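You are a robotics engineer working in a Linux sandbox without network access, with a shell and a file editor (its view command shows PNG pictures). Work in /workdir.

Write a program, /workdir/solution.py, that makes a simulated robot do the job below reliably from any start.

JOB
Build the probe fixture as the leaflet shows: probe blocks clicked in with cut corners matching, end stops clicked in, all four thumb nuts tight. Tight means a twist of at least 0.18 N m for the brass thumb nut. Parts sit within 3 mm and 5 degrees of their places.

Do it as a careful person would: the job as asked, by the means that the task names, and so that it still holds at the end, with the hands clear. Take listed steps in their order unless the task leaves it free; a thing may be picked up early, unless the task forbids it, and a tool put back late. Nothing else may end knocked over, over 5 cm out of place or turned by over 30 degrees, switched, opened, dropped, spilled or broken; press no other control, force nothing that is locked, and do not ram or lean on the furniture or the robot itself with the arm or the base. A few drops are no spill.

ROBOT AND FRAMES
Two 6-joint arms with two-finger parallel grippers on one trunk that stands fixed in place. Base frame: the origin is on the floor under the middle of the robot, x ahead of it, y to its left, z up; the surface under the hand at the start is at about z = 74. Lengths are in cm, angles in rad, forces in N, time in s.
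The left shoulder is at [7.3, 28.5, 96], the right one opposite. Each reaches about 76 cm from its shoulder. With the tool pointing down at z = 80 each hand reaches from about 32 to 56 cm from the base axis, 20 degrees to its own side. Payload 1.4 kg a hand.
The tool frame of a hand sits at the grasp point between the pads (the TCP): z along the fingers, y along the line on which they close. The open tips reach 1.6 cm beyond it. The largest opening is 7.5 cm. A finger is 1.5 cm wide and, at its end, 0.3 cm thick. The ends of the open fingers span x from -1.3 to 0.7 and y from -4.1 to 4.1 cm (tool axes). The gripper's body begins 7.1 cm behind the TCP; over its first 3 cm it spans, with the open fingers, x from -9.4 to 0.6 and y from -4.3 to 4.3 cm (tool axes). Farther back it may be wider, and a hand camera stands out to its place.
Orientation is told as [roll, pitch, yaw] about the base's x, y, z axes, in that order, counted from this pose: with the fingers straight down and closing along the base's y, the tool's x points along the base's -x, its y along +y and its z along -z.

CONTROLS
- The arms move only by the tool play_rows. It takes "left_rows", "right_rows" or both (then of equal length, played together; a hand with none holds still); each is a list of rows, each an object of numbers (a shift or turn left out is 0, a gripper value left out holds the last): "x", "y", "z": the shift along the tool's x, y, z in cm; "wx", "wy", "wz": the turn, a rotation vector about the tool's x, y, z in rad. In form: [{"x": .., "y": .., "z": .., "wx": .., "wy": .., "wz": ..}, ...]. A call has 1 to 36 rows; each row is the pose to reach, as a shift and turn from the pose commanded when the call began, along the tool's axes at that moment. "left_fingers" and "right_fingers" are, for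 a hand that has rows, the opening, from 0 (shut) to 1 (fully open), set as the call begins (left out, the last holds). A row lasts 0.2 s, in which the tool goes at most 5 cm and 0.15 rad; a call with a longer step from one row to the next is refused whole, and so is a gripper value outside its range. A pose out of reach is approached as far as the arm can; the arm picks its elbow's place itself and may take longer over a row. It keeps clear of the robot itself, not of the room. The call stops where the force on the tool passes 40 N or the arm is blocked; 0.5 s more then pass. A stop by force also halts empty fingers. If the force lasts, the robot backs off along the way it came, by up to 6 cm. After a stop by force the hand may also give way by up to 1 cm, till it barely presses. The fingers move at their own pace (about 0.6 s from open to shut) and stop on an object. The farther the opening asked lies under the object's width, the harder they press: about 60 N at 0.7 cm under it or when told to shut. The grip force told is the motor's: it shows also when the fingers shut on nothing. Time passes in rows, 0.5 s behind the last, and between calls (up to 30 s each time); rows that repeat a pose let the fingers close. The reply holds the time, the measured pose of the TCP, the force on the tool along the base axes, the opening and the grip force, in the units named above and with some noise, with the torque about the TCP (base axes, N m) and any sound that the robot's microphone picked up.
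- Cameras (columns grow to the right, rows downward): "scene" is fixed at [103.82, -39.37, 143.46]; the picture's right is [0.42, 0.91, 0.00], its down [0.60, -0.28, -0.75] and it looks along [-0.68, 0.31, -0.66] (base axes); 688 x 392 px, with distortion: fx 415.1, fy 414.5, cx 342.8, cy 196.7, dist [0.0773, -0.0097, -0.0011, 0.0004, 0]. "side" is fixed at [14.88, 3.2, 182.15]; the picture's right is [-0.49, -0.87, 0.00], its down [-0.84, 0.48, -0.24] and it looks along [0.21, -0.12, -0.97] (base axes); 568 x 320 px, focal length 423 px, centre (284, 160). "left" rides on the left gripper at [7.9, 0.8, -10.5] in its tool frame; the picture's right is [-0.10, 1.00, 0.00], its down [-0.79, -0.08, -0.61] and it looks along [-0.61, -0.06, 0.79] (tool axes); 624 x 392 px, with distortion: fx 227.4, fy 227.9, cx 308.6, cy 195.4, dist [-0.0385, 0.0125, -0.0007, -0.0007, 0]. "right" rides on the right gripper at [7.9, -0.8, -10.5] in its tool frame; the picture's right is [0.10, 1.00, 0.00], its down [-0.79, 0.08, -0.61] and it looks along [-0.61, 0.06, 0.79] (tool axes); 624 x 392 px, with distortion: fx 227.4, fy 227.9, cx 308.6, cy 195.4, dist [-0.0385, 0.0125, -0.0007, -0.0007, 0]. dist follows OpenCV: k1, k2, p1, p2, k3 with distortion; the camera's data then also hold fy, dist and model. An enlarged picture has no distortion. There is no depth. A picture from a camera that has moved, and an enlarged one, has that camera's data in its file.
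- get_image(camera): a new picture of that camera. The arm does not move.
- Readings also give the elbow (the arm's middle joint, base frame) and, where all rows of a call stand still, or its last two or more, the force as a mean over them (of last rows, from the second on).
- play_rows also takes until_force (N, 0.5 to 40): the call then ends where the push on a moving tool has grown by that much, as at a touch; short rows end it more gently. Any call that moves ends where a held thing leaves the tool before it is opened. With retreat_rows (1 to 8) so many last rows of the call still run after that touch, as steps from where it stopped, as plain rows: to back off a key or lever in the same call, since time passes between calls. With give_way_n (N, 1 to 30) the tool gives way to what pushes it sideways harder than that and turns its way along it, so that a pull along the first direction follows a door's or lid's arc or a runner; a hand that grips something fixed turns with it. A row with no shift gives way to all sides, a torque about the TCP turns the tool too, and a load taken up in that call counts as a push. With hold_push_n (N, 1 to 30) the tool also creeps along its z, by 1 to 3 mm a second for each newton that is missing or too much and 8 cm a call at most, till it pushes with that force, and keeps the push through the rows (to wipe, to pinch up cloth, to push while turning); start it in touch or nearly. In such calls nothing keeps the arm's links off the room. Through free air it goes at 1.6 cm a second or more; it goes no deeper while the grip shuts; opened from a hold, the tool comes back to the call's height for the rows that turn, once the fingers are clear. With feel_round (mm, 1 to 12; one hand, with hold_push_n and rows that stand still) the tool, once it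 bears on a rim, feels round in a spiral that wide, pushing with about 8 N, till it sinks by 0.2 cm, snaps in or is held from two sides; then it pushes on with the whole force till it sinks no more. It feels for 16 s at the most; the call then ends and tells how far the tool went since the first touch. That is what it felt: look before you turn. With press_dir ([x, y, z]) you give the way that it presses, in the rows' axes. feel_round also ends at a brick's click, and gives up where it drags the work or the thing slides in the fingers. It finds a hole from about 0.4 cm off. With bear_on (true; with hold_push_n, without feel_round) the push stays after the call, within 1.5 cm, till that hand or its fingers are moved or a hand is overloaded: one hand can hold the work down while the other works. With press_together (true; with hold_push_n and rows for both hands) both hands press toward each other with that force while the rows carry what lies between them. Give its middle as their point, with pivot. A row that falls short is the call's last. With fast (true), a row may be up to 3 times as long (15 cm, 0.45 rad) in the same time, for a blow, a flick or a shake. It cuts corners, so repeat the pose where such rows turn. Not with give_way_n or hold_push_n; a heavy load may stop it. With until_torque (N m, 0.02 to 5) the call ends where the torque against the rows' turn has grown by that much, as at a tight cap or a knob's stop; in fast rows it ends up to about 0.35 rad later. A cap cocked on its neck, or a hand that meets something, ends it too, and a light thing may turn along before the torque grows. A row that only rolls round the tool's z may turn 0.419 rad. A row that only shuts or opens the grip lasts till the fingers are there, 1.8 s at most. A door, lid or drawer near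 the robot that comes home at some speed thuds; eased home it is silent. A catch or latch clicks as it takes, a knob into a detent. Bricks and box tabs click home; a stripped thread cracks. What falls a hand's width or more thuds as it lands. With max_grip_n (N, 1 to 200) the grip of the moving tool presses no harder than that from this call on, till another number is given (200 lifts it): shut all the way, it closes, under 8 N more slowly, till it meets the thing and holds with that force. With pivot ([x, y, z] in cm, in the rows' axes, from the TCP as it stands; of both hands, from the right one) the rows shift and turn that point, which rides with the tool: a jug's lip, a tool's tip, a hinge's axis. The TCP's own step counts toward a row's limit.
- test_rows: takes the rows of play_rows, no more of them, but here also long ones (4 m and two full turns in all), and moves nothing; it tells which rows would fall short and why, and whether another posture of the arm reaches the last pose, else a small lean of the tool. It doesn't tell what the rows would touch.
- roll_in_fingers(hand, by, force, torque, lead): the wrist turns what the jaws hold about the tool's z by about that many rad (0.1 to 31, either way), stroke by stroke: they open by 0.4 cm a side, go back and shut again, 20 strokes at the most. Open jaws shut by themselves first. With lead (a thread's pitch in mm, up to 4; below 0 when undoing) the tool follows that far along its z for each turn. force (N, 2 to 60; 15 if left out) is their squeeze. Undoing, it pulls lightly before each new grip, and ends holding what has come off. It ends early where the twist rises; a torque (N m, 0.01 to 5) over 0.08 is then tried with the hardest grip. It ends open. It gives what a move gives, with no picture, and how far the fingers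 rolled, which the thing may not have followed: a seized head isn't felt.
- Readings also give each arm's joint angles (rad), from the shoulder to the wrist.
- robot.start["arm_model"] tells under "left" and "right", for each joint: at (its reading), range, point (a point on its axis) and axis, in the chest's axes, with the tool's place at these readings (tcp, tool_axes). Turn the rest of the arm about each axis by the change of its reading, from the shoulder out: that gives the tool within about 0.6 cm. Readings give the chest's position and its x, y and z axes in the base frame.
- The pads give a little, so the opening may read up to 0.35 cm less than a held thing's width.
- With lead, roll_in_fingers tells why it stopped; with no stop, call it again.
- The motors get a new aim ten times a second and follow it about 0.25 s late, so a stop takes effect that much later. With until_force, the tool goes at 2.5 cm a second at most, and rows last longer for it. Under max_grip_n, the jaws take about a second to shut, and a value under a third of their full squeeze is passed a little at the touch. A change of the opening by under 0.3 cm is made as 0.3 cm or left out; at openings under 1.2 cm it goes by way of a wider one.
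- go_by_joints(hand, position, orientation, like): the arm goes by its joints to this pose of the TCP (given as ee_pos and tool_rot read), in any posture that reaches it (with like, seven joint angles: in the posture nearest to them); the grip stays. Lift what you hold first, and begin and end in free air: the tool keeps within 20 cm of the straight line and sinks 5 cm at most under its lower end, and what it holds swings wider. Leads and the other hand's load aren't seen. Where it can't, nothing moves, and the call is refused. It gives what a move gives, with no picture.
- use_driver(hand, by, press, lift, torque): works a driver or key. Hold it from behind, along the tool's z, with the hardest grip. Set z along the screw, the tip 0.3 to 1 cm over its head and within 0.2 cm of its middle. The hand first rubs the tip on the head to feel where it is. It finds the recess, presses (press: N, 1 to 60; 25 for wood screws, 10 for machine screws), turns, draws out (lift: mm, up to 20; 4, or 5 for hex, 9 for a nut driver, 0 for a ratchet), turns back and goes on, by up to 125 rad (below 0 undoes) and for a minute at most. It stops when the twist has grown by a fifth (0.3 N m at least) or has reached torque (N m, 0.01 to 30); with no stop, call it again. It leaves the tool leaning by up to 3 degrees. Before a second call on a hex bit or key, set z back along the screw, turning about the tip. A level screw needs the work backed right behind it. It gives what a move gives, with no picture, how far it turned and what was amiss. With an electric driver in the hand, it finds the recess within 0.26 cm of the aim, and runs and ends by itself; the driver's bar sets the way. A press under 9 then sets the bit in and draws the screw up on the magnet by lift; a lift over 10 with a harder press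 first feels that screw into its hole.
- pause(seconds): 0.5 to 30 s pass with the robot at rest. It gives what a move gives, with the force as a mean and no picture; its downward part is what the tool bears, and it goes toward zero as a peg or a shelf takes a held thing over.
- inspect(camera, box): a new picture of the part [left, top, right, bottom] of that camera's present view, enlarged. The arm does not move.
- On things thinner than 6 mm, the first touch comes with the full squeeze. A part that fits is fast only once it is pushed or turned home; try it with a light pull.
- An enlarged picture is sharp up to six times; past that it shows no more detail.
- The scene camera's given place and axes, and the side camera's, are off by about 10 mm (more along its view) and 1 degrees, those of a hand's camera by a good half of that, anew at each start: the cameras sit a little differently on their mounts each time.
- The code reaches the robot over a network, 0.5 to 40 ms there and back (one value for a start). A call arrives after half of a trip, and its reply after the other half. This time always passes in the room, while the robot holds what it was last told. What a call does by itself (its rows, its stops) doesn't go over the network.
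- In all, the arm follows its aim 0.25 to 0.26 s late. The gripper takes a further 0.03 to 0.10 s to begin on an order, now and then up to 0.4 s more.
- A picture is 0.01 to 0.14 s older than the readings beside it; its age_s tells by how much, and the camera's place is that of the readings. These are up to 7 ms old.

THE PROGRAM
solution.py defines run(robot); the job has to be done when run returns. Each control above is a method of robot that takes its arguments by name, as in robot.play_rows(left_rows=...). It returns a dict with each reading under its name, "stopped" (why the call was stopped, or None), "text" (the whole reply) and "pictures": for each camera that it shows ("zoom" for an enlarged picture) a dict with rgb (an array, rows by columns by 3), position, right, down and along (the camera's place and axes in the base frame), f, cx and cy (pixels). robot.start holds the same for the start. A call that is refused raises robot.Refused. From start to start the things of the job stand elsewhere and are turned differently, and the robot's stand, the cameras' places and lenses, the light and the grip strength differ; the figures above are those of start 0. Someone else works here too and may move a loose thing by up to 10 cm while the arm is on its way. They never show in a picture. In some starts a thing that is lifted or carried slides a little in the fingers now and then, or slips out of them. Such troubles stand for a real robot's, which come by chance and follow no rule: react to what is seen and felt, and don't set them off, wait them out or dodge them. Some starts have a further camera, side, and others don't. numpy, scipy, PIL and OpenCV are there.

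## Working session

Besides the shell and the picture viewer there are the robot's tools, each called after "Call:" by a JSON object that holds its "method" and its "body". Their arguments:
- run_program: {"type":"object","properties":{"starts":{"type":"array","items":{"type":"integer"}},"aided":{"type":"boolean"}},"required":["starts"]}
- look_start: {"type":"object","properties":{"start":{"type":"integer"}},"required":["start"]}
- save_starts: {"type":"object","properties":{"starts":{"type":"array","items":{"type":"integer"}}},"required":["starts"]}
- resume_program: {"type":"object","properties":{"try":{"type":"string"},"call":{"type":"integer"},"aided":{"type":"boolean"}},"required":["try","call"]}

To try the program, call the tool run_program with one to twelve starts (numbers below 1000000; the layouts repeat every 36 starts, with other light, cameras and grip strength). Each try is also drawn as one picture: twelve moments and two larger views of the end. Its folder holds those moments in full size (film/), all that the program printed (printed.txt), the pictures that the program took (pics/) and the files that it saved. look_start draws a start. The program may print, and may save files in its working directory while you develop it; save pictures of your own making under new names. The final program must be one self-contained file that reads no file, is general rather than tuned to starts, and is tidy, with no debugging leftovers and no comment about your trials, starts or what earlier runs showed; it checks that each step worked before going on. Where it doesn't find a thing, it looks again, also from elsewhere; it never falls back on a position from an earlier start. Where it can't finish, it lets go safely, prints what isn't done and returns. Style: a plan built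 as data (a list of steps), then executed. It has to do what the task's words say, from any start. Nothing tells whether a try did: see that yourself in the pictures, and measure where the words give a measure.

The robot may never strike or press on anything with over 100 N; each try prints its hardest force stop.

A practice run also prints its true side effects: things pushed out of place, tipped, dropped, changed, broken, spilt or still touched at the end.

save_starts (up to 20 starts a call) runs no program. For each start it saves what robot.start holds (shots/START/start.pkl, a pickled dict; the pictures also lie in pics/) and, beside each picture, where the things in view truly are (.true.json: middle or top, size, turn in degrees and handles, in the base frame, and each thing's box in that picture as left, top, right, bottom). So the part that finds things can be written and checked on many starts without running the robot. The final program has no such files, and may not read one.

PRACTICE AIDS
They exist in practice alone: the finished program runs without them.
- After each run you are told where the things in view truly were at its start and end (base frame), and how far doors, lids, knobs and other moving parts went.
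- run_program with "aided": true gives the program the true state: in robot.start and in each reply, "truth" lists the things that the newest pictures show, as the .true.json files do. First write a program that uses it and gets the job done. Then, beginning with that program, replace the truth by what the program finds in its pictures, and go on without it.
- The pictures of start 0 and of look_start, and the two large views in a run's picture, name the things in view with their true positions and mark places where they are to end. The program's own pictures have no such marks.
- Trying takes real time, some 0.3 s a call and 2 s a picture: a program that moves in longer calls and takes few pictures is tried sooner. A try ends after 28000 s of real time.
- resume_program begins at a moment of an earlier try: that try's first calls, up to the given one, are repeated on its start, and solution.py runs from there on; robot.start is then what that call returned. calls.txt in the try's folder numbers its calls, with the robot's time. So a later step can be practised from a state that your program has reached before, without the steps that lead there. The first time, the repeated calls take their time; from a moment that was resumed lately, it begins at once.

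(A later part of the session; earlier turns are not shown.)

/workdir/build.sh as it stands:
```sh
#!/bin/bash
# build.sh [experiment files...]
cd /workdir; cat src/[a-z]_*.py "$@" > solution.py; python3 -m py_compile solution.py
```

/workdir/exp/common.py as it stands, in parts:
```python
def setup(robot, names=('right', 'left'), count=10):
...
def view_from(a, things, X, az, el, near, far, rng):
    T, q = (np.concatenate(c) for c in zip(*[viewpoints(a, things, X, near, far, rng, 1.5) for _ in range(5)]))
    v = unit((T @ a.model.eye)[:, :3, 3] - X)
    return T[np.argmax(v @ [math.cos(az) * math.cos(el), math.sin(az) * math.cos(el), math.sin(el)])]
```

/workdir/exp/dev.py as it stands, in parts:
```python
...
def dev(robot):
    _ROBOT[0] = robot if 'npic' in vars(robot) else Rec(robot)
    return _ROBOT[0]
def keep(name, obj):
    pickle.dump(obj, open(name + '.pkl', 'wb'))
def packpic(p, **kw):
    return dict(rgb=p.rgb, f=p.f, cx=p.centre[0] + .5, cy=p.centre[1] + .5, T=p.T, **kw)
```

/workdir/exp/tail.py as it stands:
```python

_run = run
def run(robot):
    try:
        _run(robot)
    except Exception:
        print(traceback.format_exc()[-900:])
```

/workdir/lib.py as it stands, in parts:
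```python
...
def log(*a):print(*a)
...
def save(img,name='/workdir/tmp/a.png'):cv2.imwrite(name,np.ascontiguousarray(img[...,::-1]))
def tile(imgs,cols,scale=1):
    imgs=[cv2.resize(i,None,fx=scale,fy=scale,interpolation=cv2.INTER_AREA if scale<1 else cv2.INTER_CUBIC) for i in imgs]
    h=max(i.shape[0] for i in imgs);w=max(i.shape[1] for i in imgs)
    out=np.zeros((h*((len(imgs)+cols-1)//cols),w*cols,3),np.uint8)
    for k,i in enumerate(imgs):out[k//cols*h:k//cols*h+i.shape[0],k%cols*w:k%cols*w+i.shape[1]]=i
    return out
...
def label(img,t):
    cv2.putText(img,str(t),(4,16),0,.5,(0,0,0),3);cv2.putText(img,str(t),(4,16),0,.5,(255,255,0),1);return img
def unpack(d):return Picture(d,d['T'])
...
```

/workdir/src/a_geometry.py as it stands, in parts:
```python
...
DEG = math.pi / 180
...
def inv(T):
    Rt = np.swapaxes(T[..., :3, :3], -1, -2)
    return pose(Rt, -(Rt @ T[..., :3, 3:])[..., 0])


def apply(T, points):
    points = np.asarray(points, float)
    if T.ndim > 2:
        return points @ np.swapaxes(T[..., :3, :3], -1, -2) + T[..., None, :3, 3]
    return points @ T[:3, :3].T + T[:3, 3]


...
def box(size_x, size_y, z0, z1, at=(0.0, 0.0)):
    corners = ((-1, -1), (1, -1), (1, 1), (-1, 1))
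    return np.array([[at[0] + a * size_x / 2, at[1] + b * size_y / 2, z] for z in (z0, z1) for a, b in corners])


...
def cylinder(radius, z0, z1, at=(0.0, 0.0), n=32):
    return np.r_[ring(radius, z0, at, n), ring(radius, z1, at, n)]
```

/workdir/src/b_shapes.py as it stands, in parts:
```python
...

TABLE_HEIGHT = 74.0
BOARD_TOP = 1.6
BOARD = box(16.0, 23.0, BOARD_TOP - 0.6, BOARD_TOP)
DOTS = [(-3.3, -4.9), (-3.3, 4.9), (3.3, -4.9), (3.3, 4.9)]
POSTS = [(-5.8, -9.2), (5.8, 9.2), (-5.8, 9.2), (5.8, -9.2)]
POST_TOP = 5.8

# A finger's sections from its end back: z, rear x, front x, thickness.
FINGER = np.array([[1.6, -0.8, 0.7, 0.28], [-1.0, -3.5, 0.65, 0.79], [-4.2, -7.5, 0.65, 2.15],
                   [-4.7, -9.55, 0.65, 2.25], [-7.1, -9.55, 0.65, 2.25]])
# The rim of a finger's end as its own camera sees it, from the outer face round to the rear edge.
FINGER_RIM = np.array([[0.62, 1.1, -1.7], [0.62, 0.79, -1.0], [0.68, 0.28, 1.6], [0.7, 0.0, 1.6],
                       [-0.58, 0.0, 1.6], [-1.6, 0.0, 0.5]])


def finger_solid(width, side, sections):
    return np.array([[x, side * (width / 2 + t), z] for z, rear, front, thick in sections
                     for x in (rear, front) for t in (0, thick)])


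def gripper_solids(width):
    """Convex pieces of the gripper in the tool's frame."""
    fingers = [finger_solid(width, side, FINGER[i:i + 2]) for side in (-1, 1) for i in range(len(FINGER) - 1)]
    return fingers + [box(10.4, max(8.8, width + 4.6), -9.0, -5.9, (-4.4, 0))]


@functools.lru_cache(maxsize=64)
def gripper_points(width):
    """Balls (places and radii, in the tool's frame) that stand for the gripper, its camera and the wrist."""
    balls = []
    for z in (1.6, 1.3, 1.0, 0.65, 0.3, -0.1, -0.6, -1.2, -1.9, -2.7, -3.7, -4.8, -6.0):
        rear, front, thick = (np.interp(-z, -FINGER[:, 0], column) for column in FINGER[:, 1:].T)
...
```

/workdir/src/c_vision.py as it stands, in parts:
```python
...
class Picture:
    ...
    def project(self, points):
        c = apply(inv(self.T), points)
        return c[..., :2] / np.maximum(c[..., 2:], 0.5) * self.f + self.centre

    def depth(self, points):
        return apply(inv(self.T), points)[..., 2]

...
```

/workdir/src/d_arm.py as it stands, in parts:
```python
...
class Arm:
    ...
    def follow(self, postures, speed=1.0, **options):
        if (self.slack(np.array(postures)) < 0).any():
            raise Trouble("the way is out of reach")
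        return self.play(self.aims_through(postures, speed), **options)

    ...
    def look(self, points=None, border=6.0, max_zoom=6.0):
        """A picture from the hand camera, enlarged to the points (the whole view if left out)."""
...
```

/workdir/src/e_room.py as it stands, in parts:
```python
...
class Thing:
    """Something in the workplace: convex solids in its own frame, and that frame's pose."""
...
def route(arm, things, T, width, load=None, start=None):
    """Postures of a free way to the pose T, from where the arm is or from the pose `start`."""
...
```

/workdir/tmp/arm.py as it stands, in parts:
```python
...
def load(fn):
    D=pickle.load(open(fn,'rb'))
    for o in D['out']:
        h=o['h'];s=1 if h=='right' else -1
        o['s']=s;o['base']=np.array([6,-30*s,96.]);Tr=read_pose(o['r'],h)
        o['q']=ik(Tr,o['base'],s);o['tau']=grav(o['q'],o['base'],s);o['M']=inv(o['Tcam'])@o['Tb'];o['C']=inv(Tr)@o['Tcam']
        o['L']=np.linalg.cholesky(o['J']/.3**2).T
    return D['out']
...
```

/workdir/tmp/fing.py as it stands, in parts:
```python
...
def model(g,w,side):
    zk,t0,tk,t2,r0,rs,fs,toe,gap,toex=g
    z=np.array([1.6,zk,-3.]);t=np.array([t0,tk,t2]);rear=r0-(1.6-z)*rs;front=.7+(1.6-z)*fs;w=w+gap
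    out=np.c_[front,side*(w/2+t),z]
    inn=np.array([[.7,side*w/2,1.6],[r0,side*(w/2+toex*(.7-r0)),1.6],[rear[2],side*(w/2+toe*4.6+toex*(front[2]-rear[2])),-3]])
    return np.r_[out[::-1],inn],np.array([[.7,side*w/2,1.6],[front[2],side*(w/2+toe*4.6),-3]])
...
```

```bash
cd /workdir && python3 - <<'E'
s=open('src/b_shapes.py').read()
a=s.index('TABLE_HEIGHT');b=s.index("# A finger's sections")
s=s[:a]+'''TABLE_HEIGHT = 74.0
BOARD_TOP, SOCKET_TOP, POST_TOP = 1.6, 2.45, 5.7
BOARD = box(16.0, 23.0, BOARD_TOP - 0.6, BOARD_TOP)
DOTS = [(-3.3, -4.9), (-3.3, 4.9), (3.3, -4.9), (3.3, 4.9)]
SOCKETS = [(-3.3, -1.95), (-3.3, 1.95), (3.3, -1.95), (3.3, 1.95)]
POSTS = [(5.8, 9.2), (5.8, -9.2), (-5.8, 9.2), (-5.8, -9.2)]
BASE = ([box(16.0, 23.0, 0, BOARD_TOP)] + [box(2.55, 3.35, BOARD_TOP, SOCKET_TOP, at) for at in SOCKETS]
        + [cylinder(0.4, BOARD_TOP, POST_TOP, at) for at in POSTS])

TRAY_TOP = 0.7
TRAY_COLUMNS = (-8.25, -2.75, 2.75, 8.25)
TRAY = ([box(22.6, 22.6, 0, TRAY_TOP)] + [box(2.9, 3.7, TRAY_TOP, 1.4, (8.25, y)) for y in TRAY_COLUMNS]
        + [box(2.4, 1.6, TRAY_TOP, 1.4, (2.5, y)) for y in TRAY_COLUMNS]
        + [cylinder(0.33, TRAY_TOP, 1.5, (x, y)) for x in (-8.25, -3.0) for y in TRAY_COLUMNS])

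LEAFLET_LEAN = 30 * DEG
LEAFLET = box(0.4, 42.0, 0, 30.0, (0.2, 0))

PLATE_TOP = 0.6
POCKETS = [(3.3, 5.25), (3.3, -5.25), (-3.3, 5.25), (-3.3, -5.25)]
PLATE = ([box(14.6, 21.4, 0, PLATE_TOP), box(1.35, 6.9, PLATE_TOP, 2.6)]
         + [box(2.06, 1.38, PLATE_TOP, 1.3, at) for at in POCKETS])

BLOCK_FOOT = np.array([[x, side * y, z] for z in (0, 0.75) for side in (-1, 1)
                       for x, y in ((-1.02, 1.43), (0.54, 1.43), (1.02, 0.95))])
BLOCK = [BLOCK_FOOT, box(2.6, 3.4, 0.75, 1.9), box(1.8, 3.1, 1.9, 3.0)]
SPRING = [cylinder(0.7, 0, 2.6)]
NUT = [cylinder(0.8, 0, 0.95), cylinder(1.28, 0.95, 2.0)]
STOP = [box(1.6, 0.9, 0, 0.7), box(2.1, 1.3, 0.7, 2.0)]

'''+s[b:]
open('src/b_shapes.py','w').write(s)
E
cat > exp/meas2.py <<'E'

def run(robot):
    robot = dev(robot)
    arms, things, rng, park = setup(robot, ('right',), 9)
    a = arms['right']; out = []
    things[3] = Thing('leaflet', [box(60, 130, 0, 3.0)], np.eye(4), False)
    tr = robot.start['truth']; tr = tr['things'] if isinstance(tr, dict) else tr
    W = a.model.mount @ inv(a.root)
    base_tilt = None
    for X, az, el in [((-5, -25, 0), 3.14, 1.4), ((8, -30, 0), 3.14, 1.1), ((-12, -42, 0), 3.14, 1.3), ((-10, 0, 0), -2, 1.2), ((10, -5, 0), -2.5, 1.1)]:
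        a.follow(route(a, things, view_from(a, things, np.array(X, float), az, el, 30, 38, rng), 7.5))
        out.append(packpic(a.look(), what='wide', tool=a.tool, q=a.q))
        out.append(packpic(a.look(box(24, 24, 0, 2, X[:2])), what='mid', tool=a.tool, q=a.q))
    pick = [t for t in tr if t['tilt'] > 10]
    for name in ('spring', 'nut', 'stop', 'block', 'yellow'):
        pick += [t for t in tr if name in t['name'] and t not in pick][:1]
    for t in pick:
        c = np.array(t['centre']); X = apply(W, c); X[2] = c[2] - 74
        for az, el in [(3.14, 1.3), (2.2, .7), (-2.0, .7)]:
            a.follow(route(a, things, view_from(a, things, X, az, el, 17, 23, rng), 7.5))
            out.append(packpic(a.look(X + box(7, 7, -2, 2)), what=t['name'], truth=t, X=X, tool=a.tool, q=a.q))
    keep('meas', out)
E
./build.sh exp/dev.py exp/common.py exp/meas2.py exp/tail.py
```

```text
(no output)
```

Call:
{"method": "run_program", "body": {"starts": [7,16,22,10,26,35], "aided": true}}

```text
start 7: the program ran to its end; ended at 186 s after 88 calls; force stops 0; side effects: none; picture: runs/014_start7/film.png
truly, at the start (base frame, cm): white floating plate middle [50.8, 29.1, 75.3], turned -51.0 degrees; steel spring middle [42.1, -21.5, 74.7], turned 172.0 degrees; steel spring middle [24.4, -37.9, 75.3], turned 139.0 degrees; steel spring middle [27.1, -33.9, 75.3], turned 155.0 degrees; steel spring middle [60.4, -32.4, 75.3], turned -35.0 degrees; red probe block middle [55.6, -38.2, 75.9], turned -20.0 degrees; yellow probe block middle [52.9, -21.7, 75.9], turned -113.0 degrees; blue probe block middle [51.0, -31.8, 76.3], turned -90.0 degrees; green probe block middle [70.2, -41.3, 75.5], turned -127.0 degrees; brass thumb nut middle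 [27.0, -19.3, 75.0], turned -142.0 degrees; orange end stop middle [45.0, -24.2, 75.3], turned -173.0 degrees; brass thumb nut middle [34.8, -31.8, 75.7], turned -90.0 degrees; orange end stop middle [45.2, -31.8, 75.8], turned -90.0 degrees; brass thumb nut middle [40.2, -39.2, 75.7], turned -138.0 degrees; orange end stop middle [45.2, -37.3, 75.8], turned -90.0 degrees; brass thumb nut middle [26.2, -45.3, 75.0], turned -66.0 degrees
truly, at the end (base frame, cm): white floating plate middle [50.8, 29.1, 75.3], turned -51.0 degrees; steel spring middle [42.1, -21.5, 74.7], turned 172.0 degrees; steel spring middle [24.4, -37.9, 75.3], turned 139.0 degrees; steel spring middle [27.1, -33.9, 75.3], turned 155.0 degrees; steel spring middle [60.4, -32.4, 75.3], turned -35.0 degrees; red probe block middle [55.6, -38.2, 75.9], turned -20.0 degrees; yellow probe block middle [52.9, -21.7, 75.9], turned -113.0 degrees; blue probe block middle [51.0, -31.8, 76.3], turned -90.0 degrees; green probe block middle [70.2, -41.3, 75.5], turned -127.0 degrees; brass thumb nut middle [27.0, -19.3, 75.0], turned -142.0 degrees; orange end stop middle [45.0, -24.2, 75.3], turned -173.0 degrees; brass thumb nut middle [34.8, -31.8, 75.7], turned -90.0 degrees; orange end stop middle [45.2, -31.8, 75.8], turned -90.0 degrees; brass thumb nut middle [40.2, -39.2, 75.7], turned -138.0 degrees; orange end stop middle [45.2, -37.3, 75.8], turned -90.0 degrees; brass thumb nut middle [26.2, -45.3, 75.0], turned -66.0 degrees

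start 16: the program ran to its end; ended at 159 s after 83 calls; force stops 0; side effects: none; picture: runs/014_start16/film.png
truly, at the start (base frame, cm): white floating plate middle [51.3, 45.2, 75.3], turned 36.0 degrees; steel spring middle [46.9, -3.3, 76.0], turned -58.0 degrees; steel spring middle [35.4, 0.5, 75.3], turned 58.0 degrees; steel spring middle [69.8, -17.0, 75.3], turned -113.0 degrees; steel spring middle [32.4, -13.6, 75.3], turned 21.0 degrees; red probe block middle [56.0, -17.3, 76.3], turned -90.0 degrees; yellow probe block middle [32.1, 11.5, 75.5], turned 56.0 degrees; blue probe block middle [56.0, -11.8, 76.3], turned -90.0 degrees; green probe block middle [44.1, -25.5, 76.2], turned -93.0 degrees; brass thumb nut middle [56.6, -1.3, 75.3], turned -9.0 degrees; orange end stop middle [51.1, -1.4, 74.6], turned 66.0 degrees; brass thumb nut middle [39.8, -11.8, 75.7], turned -90.0 degrees; orange end stop middle [50.2, -11.8, 75.8], turned -90.0 degrees; brass thumb nut middle [42.0, -18.0, 75.7], turned -146.0 degrees; orange end stop middle [50.2, -17.3, 75.8], turned -90.0 degrees; brass thumb nut middle [46.2, -36.5, 75.0], turned -83.0 degrees
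truly, at the end (base frame, cm): white floating plate middle [51.3, 45.2, 75.3], turned 36.0 degrees; steel spring middle [46.9, -3.3, 76.0], turned -58.0 degrees; steel spring middle [35.4, 0.5, 75.3], turned 58.0 degrees; steel spring middle [69.8, -17.0, 75.3], turned -113.0 degrees; steel spring middle [32.4, -13.6, 75.3], turned 21.0 degrees; red probe block middle [56.0, -17.3, 76.3], turned -90.0 degrees; yellow probe block middle [32.1, 11.5, 75.5], turned 56.0 degrees; blue probe block middle [56.0, -11.8, 76.3], turned -90.0 degrees; green probe block middle [44.1, -25.5, 76.2], turned -93.0 degrees; brass thumb nut middle [56.6, -1.3, 75.3], turned -9.0 degrees; orange end stop middle [51.1, -1.4, 74.6], turned 66.0 degrees; brass thumb nut middle [39.8, -11.8, 75.7], turned -90.0 degrees; orange end stop middle [50.2, -11.8, 75.8], turned -90.0 degrees; brass thumb nut middle [42.0, -18.0, 75.7], turned -146.0 degrees; orange end stop middle [50.2, -17.3, 75.8], turned -90.0 degrees; brass thumb nut middle [46.2, -36.5, 75.0], turned -83.0 degrees

start 22: the program ran to its end; ended at 162 s after 77 calls; force stops 0; side effects: none; picture: runs/014_start22/film.png
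truly, at the start (base frame, cm): white floating plate middle [42.7, 32.7, 75.3], turned 99.0 degrees; steel spring middle [35.3, 11.4, 75.3], turned -81.0 degrees; steel spring middle [30.6, -17.4, 75.3], turned 174.0 degrees; steel spring middle [62.7, -30.1, 75.3], turned -11.0 degrees; steel spring middle [48.1, -44.9, 75.3], turned 103.0 degrees; red probe block middle [56.0, -27.3, 76.3], turned -90.0 degrees; yellow probe block middle [55.4, -10.3, 75.3], turned 6.0 degrees; blue probe block middle [56.0, -21.7, 76.3], turned -90.0 degrees; green probe block middle [56.0, -32.8, 76.3], turned -90.0 degrees; brass thumb nut middle [36.3, -2.4, 75.0], turned 129.0 degrees; orange end stop middle [50.2, -16.3, 75.8], turned -90.0 degrees; brass thumb nut middle [39.8, -21.7, 75.7], turned -90.0 degrees; orange end stop middle [50.2, -21.8, 75.8], turned -90.0 degrees; brass thumb nut middle [43.2, -27.2, 75.7], turned 34.0 degrees; orange end stop middle [50.2, -27.3, 75.8], turned -90.0 degrees; brass thumb nut middle [45.6, -37.0, 75.2], turned 159.0 degrees
truly, at the end (base frame, cm): white floating plate middle [42.7, 32.7, 75.3], turned 99.0 degrees; steel spring middle [35.3, 11.4, 75.3], turned -81.0 degrees; steel spring middle [30.6, -17.4, 75.3], turned 174.0 degrees; steel spring middle [62.7, -30.1, 75.3], turned -11.0 degrees; steel spring middle [48.1, -44.9, 75.3], turned 103.0 degrees; red probe block middle [56.0, -27.3, 76.3], turned -90.0 degrees; yellow probe block middle [55.4, -10.3, 75.3], turned 6.0 degrees; blue probe block middle [56.0, -21.7, 76.3], turned -90.0 degrees; green probe block middle [56.0, -32.8, 76.3], turned -90.0 degrees; brass thumb nut middle [36.3, -2.4, 75.0], turned 129.0 degrees; orange end stop middle [50.2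, -16.3, 75.8], turned -90.0 degrees; brass thumb nut middle [39.8, -21.7, 75.7], turned -90.0 degrees; orange end stop middle [50.2, -21.8, 75.8], turned -90.0 degrees; brass thumb nut middle [43.2, -27.2, 75.7], turned 34.0 degrees; orange end stop middle [50.2, -27.3, 75.8], turned -90.0 degrees; brass thumb nut middle [45.6, -37.0, 75.2], turned 159.0 degrees

start 10: the program ran to its end; ended at 141 s after 71 calls; force stops 0; side effects: none; picture: runs/014_start10/film.png
truly, at the start (base frame, cm): white floating plate middle [47.1, 37.1, 75.3], turned 159.0 degrees; steel spring middle [43.9, -30.6, 76.0], turned 135.0 degrees; steel spring middle [62.6, -29.3, 75.3], turned -141.0 degrees; steel spring middle [33.2, -3.5, 75.3], turned 179.0 degrees; steel spring middle [58.6, -43.7, 75.3], turned -39.0 degrees; red probe block middle [56.0, -27.3, 76.3], turned -90.0 degrees; yellow probe block middle [51.2, -10.5, 75.7], turned 17.0 degrees; blue probe block middle [56.0, -21.8, 76.3], turned -90.0 degrees; green probe block middle [68.2, -34.6, 75.5], turned -160.0 degrees; brass thumb nut middle [36.5, 4.3, 75.0], turned -16.0 degrees; orange end stop middle [50.2, -16.3, 75.8], turned -90.0 degrees; brass thumb nut middle [39.8, -21.8, 75.7], turned -90.0 degrees; orange end stop middle [50.2, -21.8, 75.8], turned -90.0 degrees; brass thumb nut middle [45.4, -26.0, 75.8], turned -129.0 degrees; orange end stop middle [50.2, -27.3, 75.8], turned -90.0 degrees; brass thumb nut middle [49.2, -47.7, 75.0], turned -131.0 degrees
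truly, at the end (base frame, cm): white floating plate middle [47.1, 37.1, 75.3], turned 159.0 degrees; steel spring middle [43.9, -30.6, 76.0], turned 135.0 degrees; steel spring middle [62.6, -29.3, 75.3], turned -141.0 degrees; steel spring middle [33.2, -3.5, 75.3], turned 179.0 degrees; steel spring middle [58.6, -43.7, 75.3], turned -39.0 degrees; red probe block middle [56.0, -27.3, 76.3], turned -90.0 degrees; yellow probe block middle [51.2, -10.5, 75.7], turned 17.0 degrees; blue probe block middle [56.0, -21.8, 76.3], turned -90.0 degrees; green probe block middle [68.2, -34.6, 75.5], turned -160.0 degrees; brass thumb nut middle [36.5, 4.3, 75.0], turned -16.0 degrees; orange end stop middle [50.2, -16.3, 75.8], turned -90.0 degrees; brass thumb nut middle [39.8, -21.8, 75.7], turned -90.0 degrees; orange end stop middle [50.2, -21.8, 75.8], turned -90.0 degrees; brass thumb nut middle [45.4, -26.0, 75.8], turned -129.0 degrees; orange end stop middle [50.2, -27.3, 75.8], turned -90.0 degrees; brass thumb nut middle [49.2, -47.7, 75.0], turned -131.0 degrees

start 26: the program ran to its end; ended at 157 s after 82 calls; force stops 0; side effects: none; picture: runs/014_start26/film.png
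truly, at the start (base frame, cm): white floating plate middle [43.1, 44.5, 75.3], turned -35.0 degrees; steel spring middle [60.2, -22.1, 75.3], turned -170.0 degrees; steel spring middle [25.7, -3.6, 75.3], turned -94.0 degrees; steel spring middle [25.5, -22.0, 75.3], turned 66.0 degrees; steel spring middle [64.5, -22.4, 75.3], turned -104.0 degrees; red probe block middle [51.8, -22.8, 76.3], turned -87.0 degrees; yellow probe block middle [29.3, 5.5, 75.5], turned 49.0 degrees; blue probe block middle [51.5, -17.4, 76.3], turned -87.0 degrees; green probe block middle [49.6, -34.6, 75.3], turned -16.0 degrees; brass thumb nut middle [31.5, 16.0, 75.0], turned 83.0 degrees; orange end stop middle [45.4, -12.2, 75.8], turned -87.0 degrees; brass thumb nut middle [35.3, -18.2, 75.7], turned -87.0 degrees; orange end stop middle [45.7, -17.7, 75.8], turned -87.0 degrees; brass thumb nut middle [35.6, -23.7, 75.7], turned -87.0 degrees; orange end stop middle [46.0, -23.1, 75.8], turned -87.0 degrees; brass thumb nut middle [41.3, -34.1, 75.3], turned 3.0 degrees
truly, at the end (base frame, cm): white floating plate middle [43.1, 44.5, 75.3], turned -35.0 degrees; steel spring middle [60.2, -22.1, 75.3], turned -170.0 degrees; steel spring middle [25.7, -3.6, 75.3], turned -94.0 degrees; steel spring middle [25.5, -22.0, 75.3], turned 66.0 degrees; steel spring middle [64.5, -22.4, 75.3], turned -104.0 degrees; red probe block middle [51.8, -22.8, 76.3], turned -87.0 degrees; yellow probe block middle [29.3, 5.5, 75.5], turned 49.0 degrees; blue probe block middle [51.5, -17.4, 76.3], turned -87.0 degrees; green probe block middle [49.6, -34.6, 75.3], turned -16.0 degrees; brass thumb nut middle [31.5, 16.0, 75.0], turned 83.0 degrees; orange end stop middle [45.4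, -12.2, 75.8], turned -87.0 degrees; brass thumb nut middle [35.3, -18.2, 75.7], turned -87.0 degrees; orange end stop middle [45.7, -17.7, 75.8], turned -87.0 degrees; brass thumb nut middle [35.6, -23.7, 75.7], turned -87.0 degrees; orange end stop middle [46.0, -23.1, 75.8], turned -87.0 degrees; brass thumb nut middle [41.3, -34.1, 75.3], turned 3.0 degrees

start 35: the program ran to its end; ended at 133 s after 71 calls; force stops 0; side effects: none; picture: runs/014_start35/film.png
truly, at the start (base frame, cm): white floating plate middle [40.1, 36.2, 75.3], turned 10.0 degrees; steel spring middle [68.2, -21.3, 75.3], turned 82.0 degrees; steel spring middle [29.5, -24.1, 75.3], turned -18.0 degrees; steel spring middle [33.6, -11.5, 75.3], turned 130.0 degrees; steel spring middle [24.1, -17.8, 75.3], turned 109.0 degrees; red probe block middle [51.3, -28.7, 76.3], turned -90.0 degrees; yellow probe block middle [32.6, 12.2, 75.5], turned -87.0 degrees; blue probe block middle [51.3, -23.2, 76.3], turned -90.0 degrees; green probe block middle [26.6, -29.5, 75.5], turned -116.0 degrees; brass thumb nut middle [27.0, -0.6, 75.0], turned 167.0 degrees; orange end stop middle [45.5, -17.7, 75.8], turned -90.0 degrees; brass thumb nut middle [35.1, -23.2, 75.7], turned -90.0 degrees; orange end stop middle [45.5, -23.2, 75.8], turned -90.0 degrees; brass thumb nut middle [35.1, -28.7, 75.7], turned -90.0 degrees; orange end stop middle [45.5, -28.7, 75.8], turned -90.0 degrees; brass thumb nut middle [47.0, -43.9, 75.0], turned 161.0 degrees
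truly, at the end (base frame, cm): white floating plate middle [40.1, 36.2, 75.3], turned 10.0 degrees; steel spring middle [68.2, -21.3, 75.3], turned 82.0 degrees; steel spring middle [29.5, -24.1, 75.3], turned -18.0 degrees; steel spring middle [33.6, -11.5, 75.3], turned 130.0 degrees; steel spring middle [24.1, -17.8, 75.3], turned 109.0 degrees; red probe block middle [51.3, -28.7, 76.3], turned -90.0 degrees; yellow probe block middle [32.6, 12.2, 75.5], turned -87.0 degrees; blue probe block middle [51.3, -23.2, 76.3], turned -90.0 degrees; green probe block middle [26.6, -29.5, 75.5], turned -116.0 degrees; brass thumb nut middle [27.0, -0.6, 75.0], turned 167.0 degrees; orange end stop middle [45.5, -17.7, 75.8], turned -90.0 degrees; brass thumb nut middle [35.1, -23.2, 75.7], turned -90.0 degrees; orange end stop middle [45.5, -23.2, 75.8], turned -90.0 degrees; brass thumb nut middle [35.1, -28.7, 75.7], turned -90.0 degrees; orange end stop middle [45.5, -28.7, 75.8], turned -90.0 degrees; brass thumb nut middle [47.0, -43.9, 75.0], turned 161.0 degrees
```

```bash
cd /workdir; grep -h -A4 -E "fingers.*7.5" runs/014_*/log.txt | grep -v "^--" | head -40; grep -c " 0 \[0. 0" runs/014*/log.txt; ls runs/014*/meas.pkl
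```

```text
[21 40s] fingers right 7.5 0.97 184 [-0.9 -0.8 -3.9  0.  -0.1  0.1]
[23 42s] fingers right 2.38 0.85 337 [-0.1 -0.1 -0.2  0.3  0.7  0.4]
[24 43s] right [[ 1.   -1.1  -0.37 -0.19 -0.76 -0.07]
 [-0.04  0.18 -0.07 -0.03  0.14 -0.2 ]
 [-0.   -0.1  -0.16  1.67 -1.03 -2.8 ]
[21 40s] fingers right 7.5 0.89 166 [-1.1  0.4 -1.8  0.6 -0.2  0. ]
[23 41s] fingers right 2.39 0.96 378 [-0.3 -0.3  0.1  0.2  0.7 -1. ]
[24 43s] right [[-4.38 -1.76 -0.   -0.11  0.05 -0.14]
 [ 0.24  0.19 -0.08 -0.15  0.05  0.79]
 [-0.   -0.7  -0.27 -3.47  0.78 -2.63]
[21 39s] fingers right 7.5 0.89 165 [-0.3 -0.6 -0.6  0.2 -0.1  0.4]
[23 40s] fingers right 2.43 0.96 376 [-0.3 -0.3  0.7  0.1  0.9 -0.5]
[24 42s] right [[-0.25 -0.26  0.45 -0.62 -0.24 -0.11]
 [ 0.   -0.18 -0.14 -0.37 -0.31  0.15]
 [-0.    0.22  0.43 -1.51  0.79 -1.23]
[21 37s] fingers right 7.5 0.88 167 [ 0.8  0.7 -3.4  0.2 -0.2  0. ]
[23 39s] fingers right 2.38 0.84 336 [ 0.5  0.2 -0.9  0.3  0.8  0.3]
[24 40s] right [[ 0.34 -1.66  0.11  0.01 -1.17 -0.44]
 [ 0.15 -0.19  0.17  0.05  0.57  0.1 ]
 [-0.    0.8  -0.05  1.35 -0.96  1.55]
runs/014_start10/log.txt:0
runs/014_start16/log.txt:0
runs/014_start22/log.txt:0
runs/014_start26/log.txt:0
runs/014_start35/log.txt:0
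runs/014_start7/log.txt:0
runs/014_start10/meas.pkl
runs/014_start16/meas.pkl
runs/014_start22/meas.pkl
runs/014_start26/meas.pkl
runs/014_start35/meas.pkl
runs/014_start7/meas.pkl
```

```bash
cd /workdir; rm -f tmp/a.png
OMP_NUM_THREADS=1 python3 - <<'E'
exec(open('lib.py').read())
ims=[]
for s,ks in ((7,(0,1,3)),(16,(0,1)),(22,(0,1)),(10,(0,))):
    M=pickle.load(open(f'runs/014_start{s}/meas.pkl','rb'))[10:]
    for k in ks:
        for m in M[3*k:3*k+3]:
            p=unpack(m);c=p.project(m['X']);r=3.2*p.f/p.depth(m['X'])
            A=np.array([[130/r,0,130-c[0]*130/r],[0,130/r,130-c[1]*130/r]])
            ims.append(label(cv2.warpAffine(p.rgb,A,(260,260)),f"{s} {m['what'].split()[-1]} T{m['truth']['tilt']}"))
save(tile(ims,6))
E
```

```text
(no output)
```

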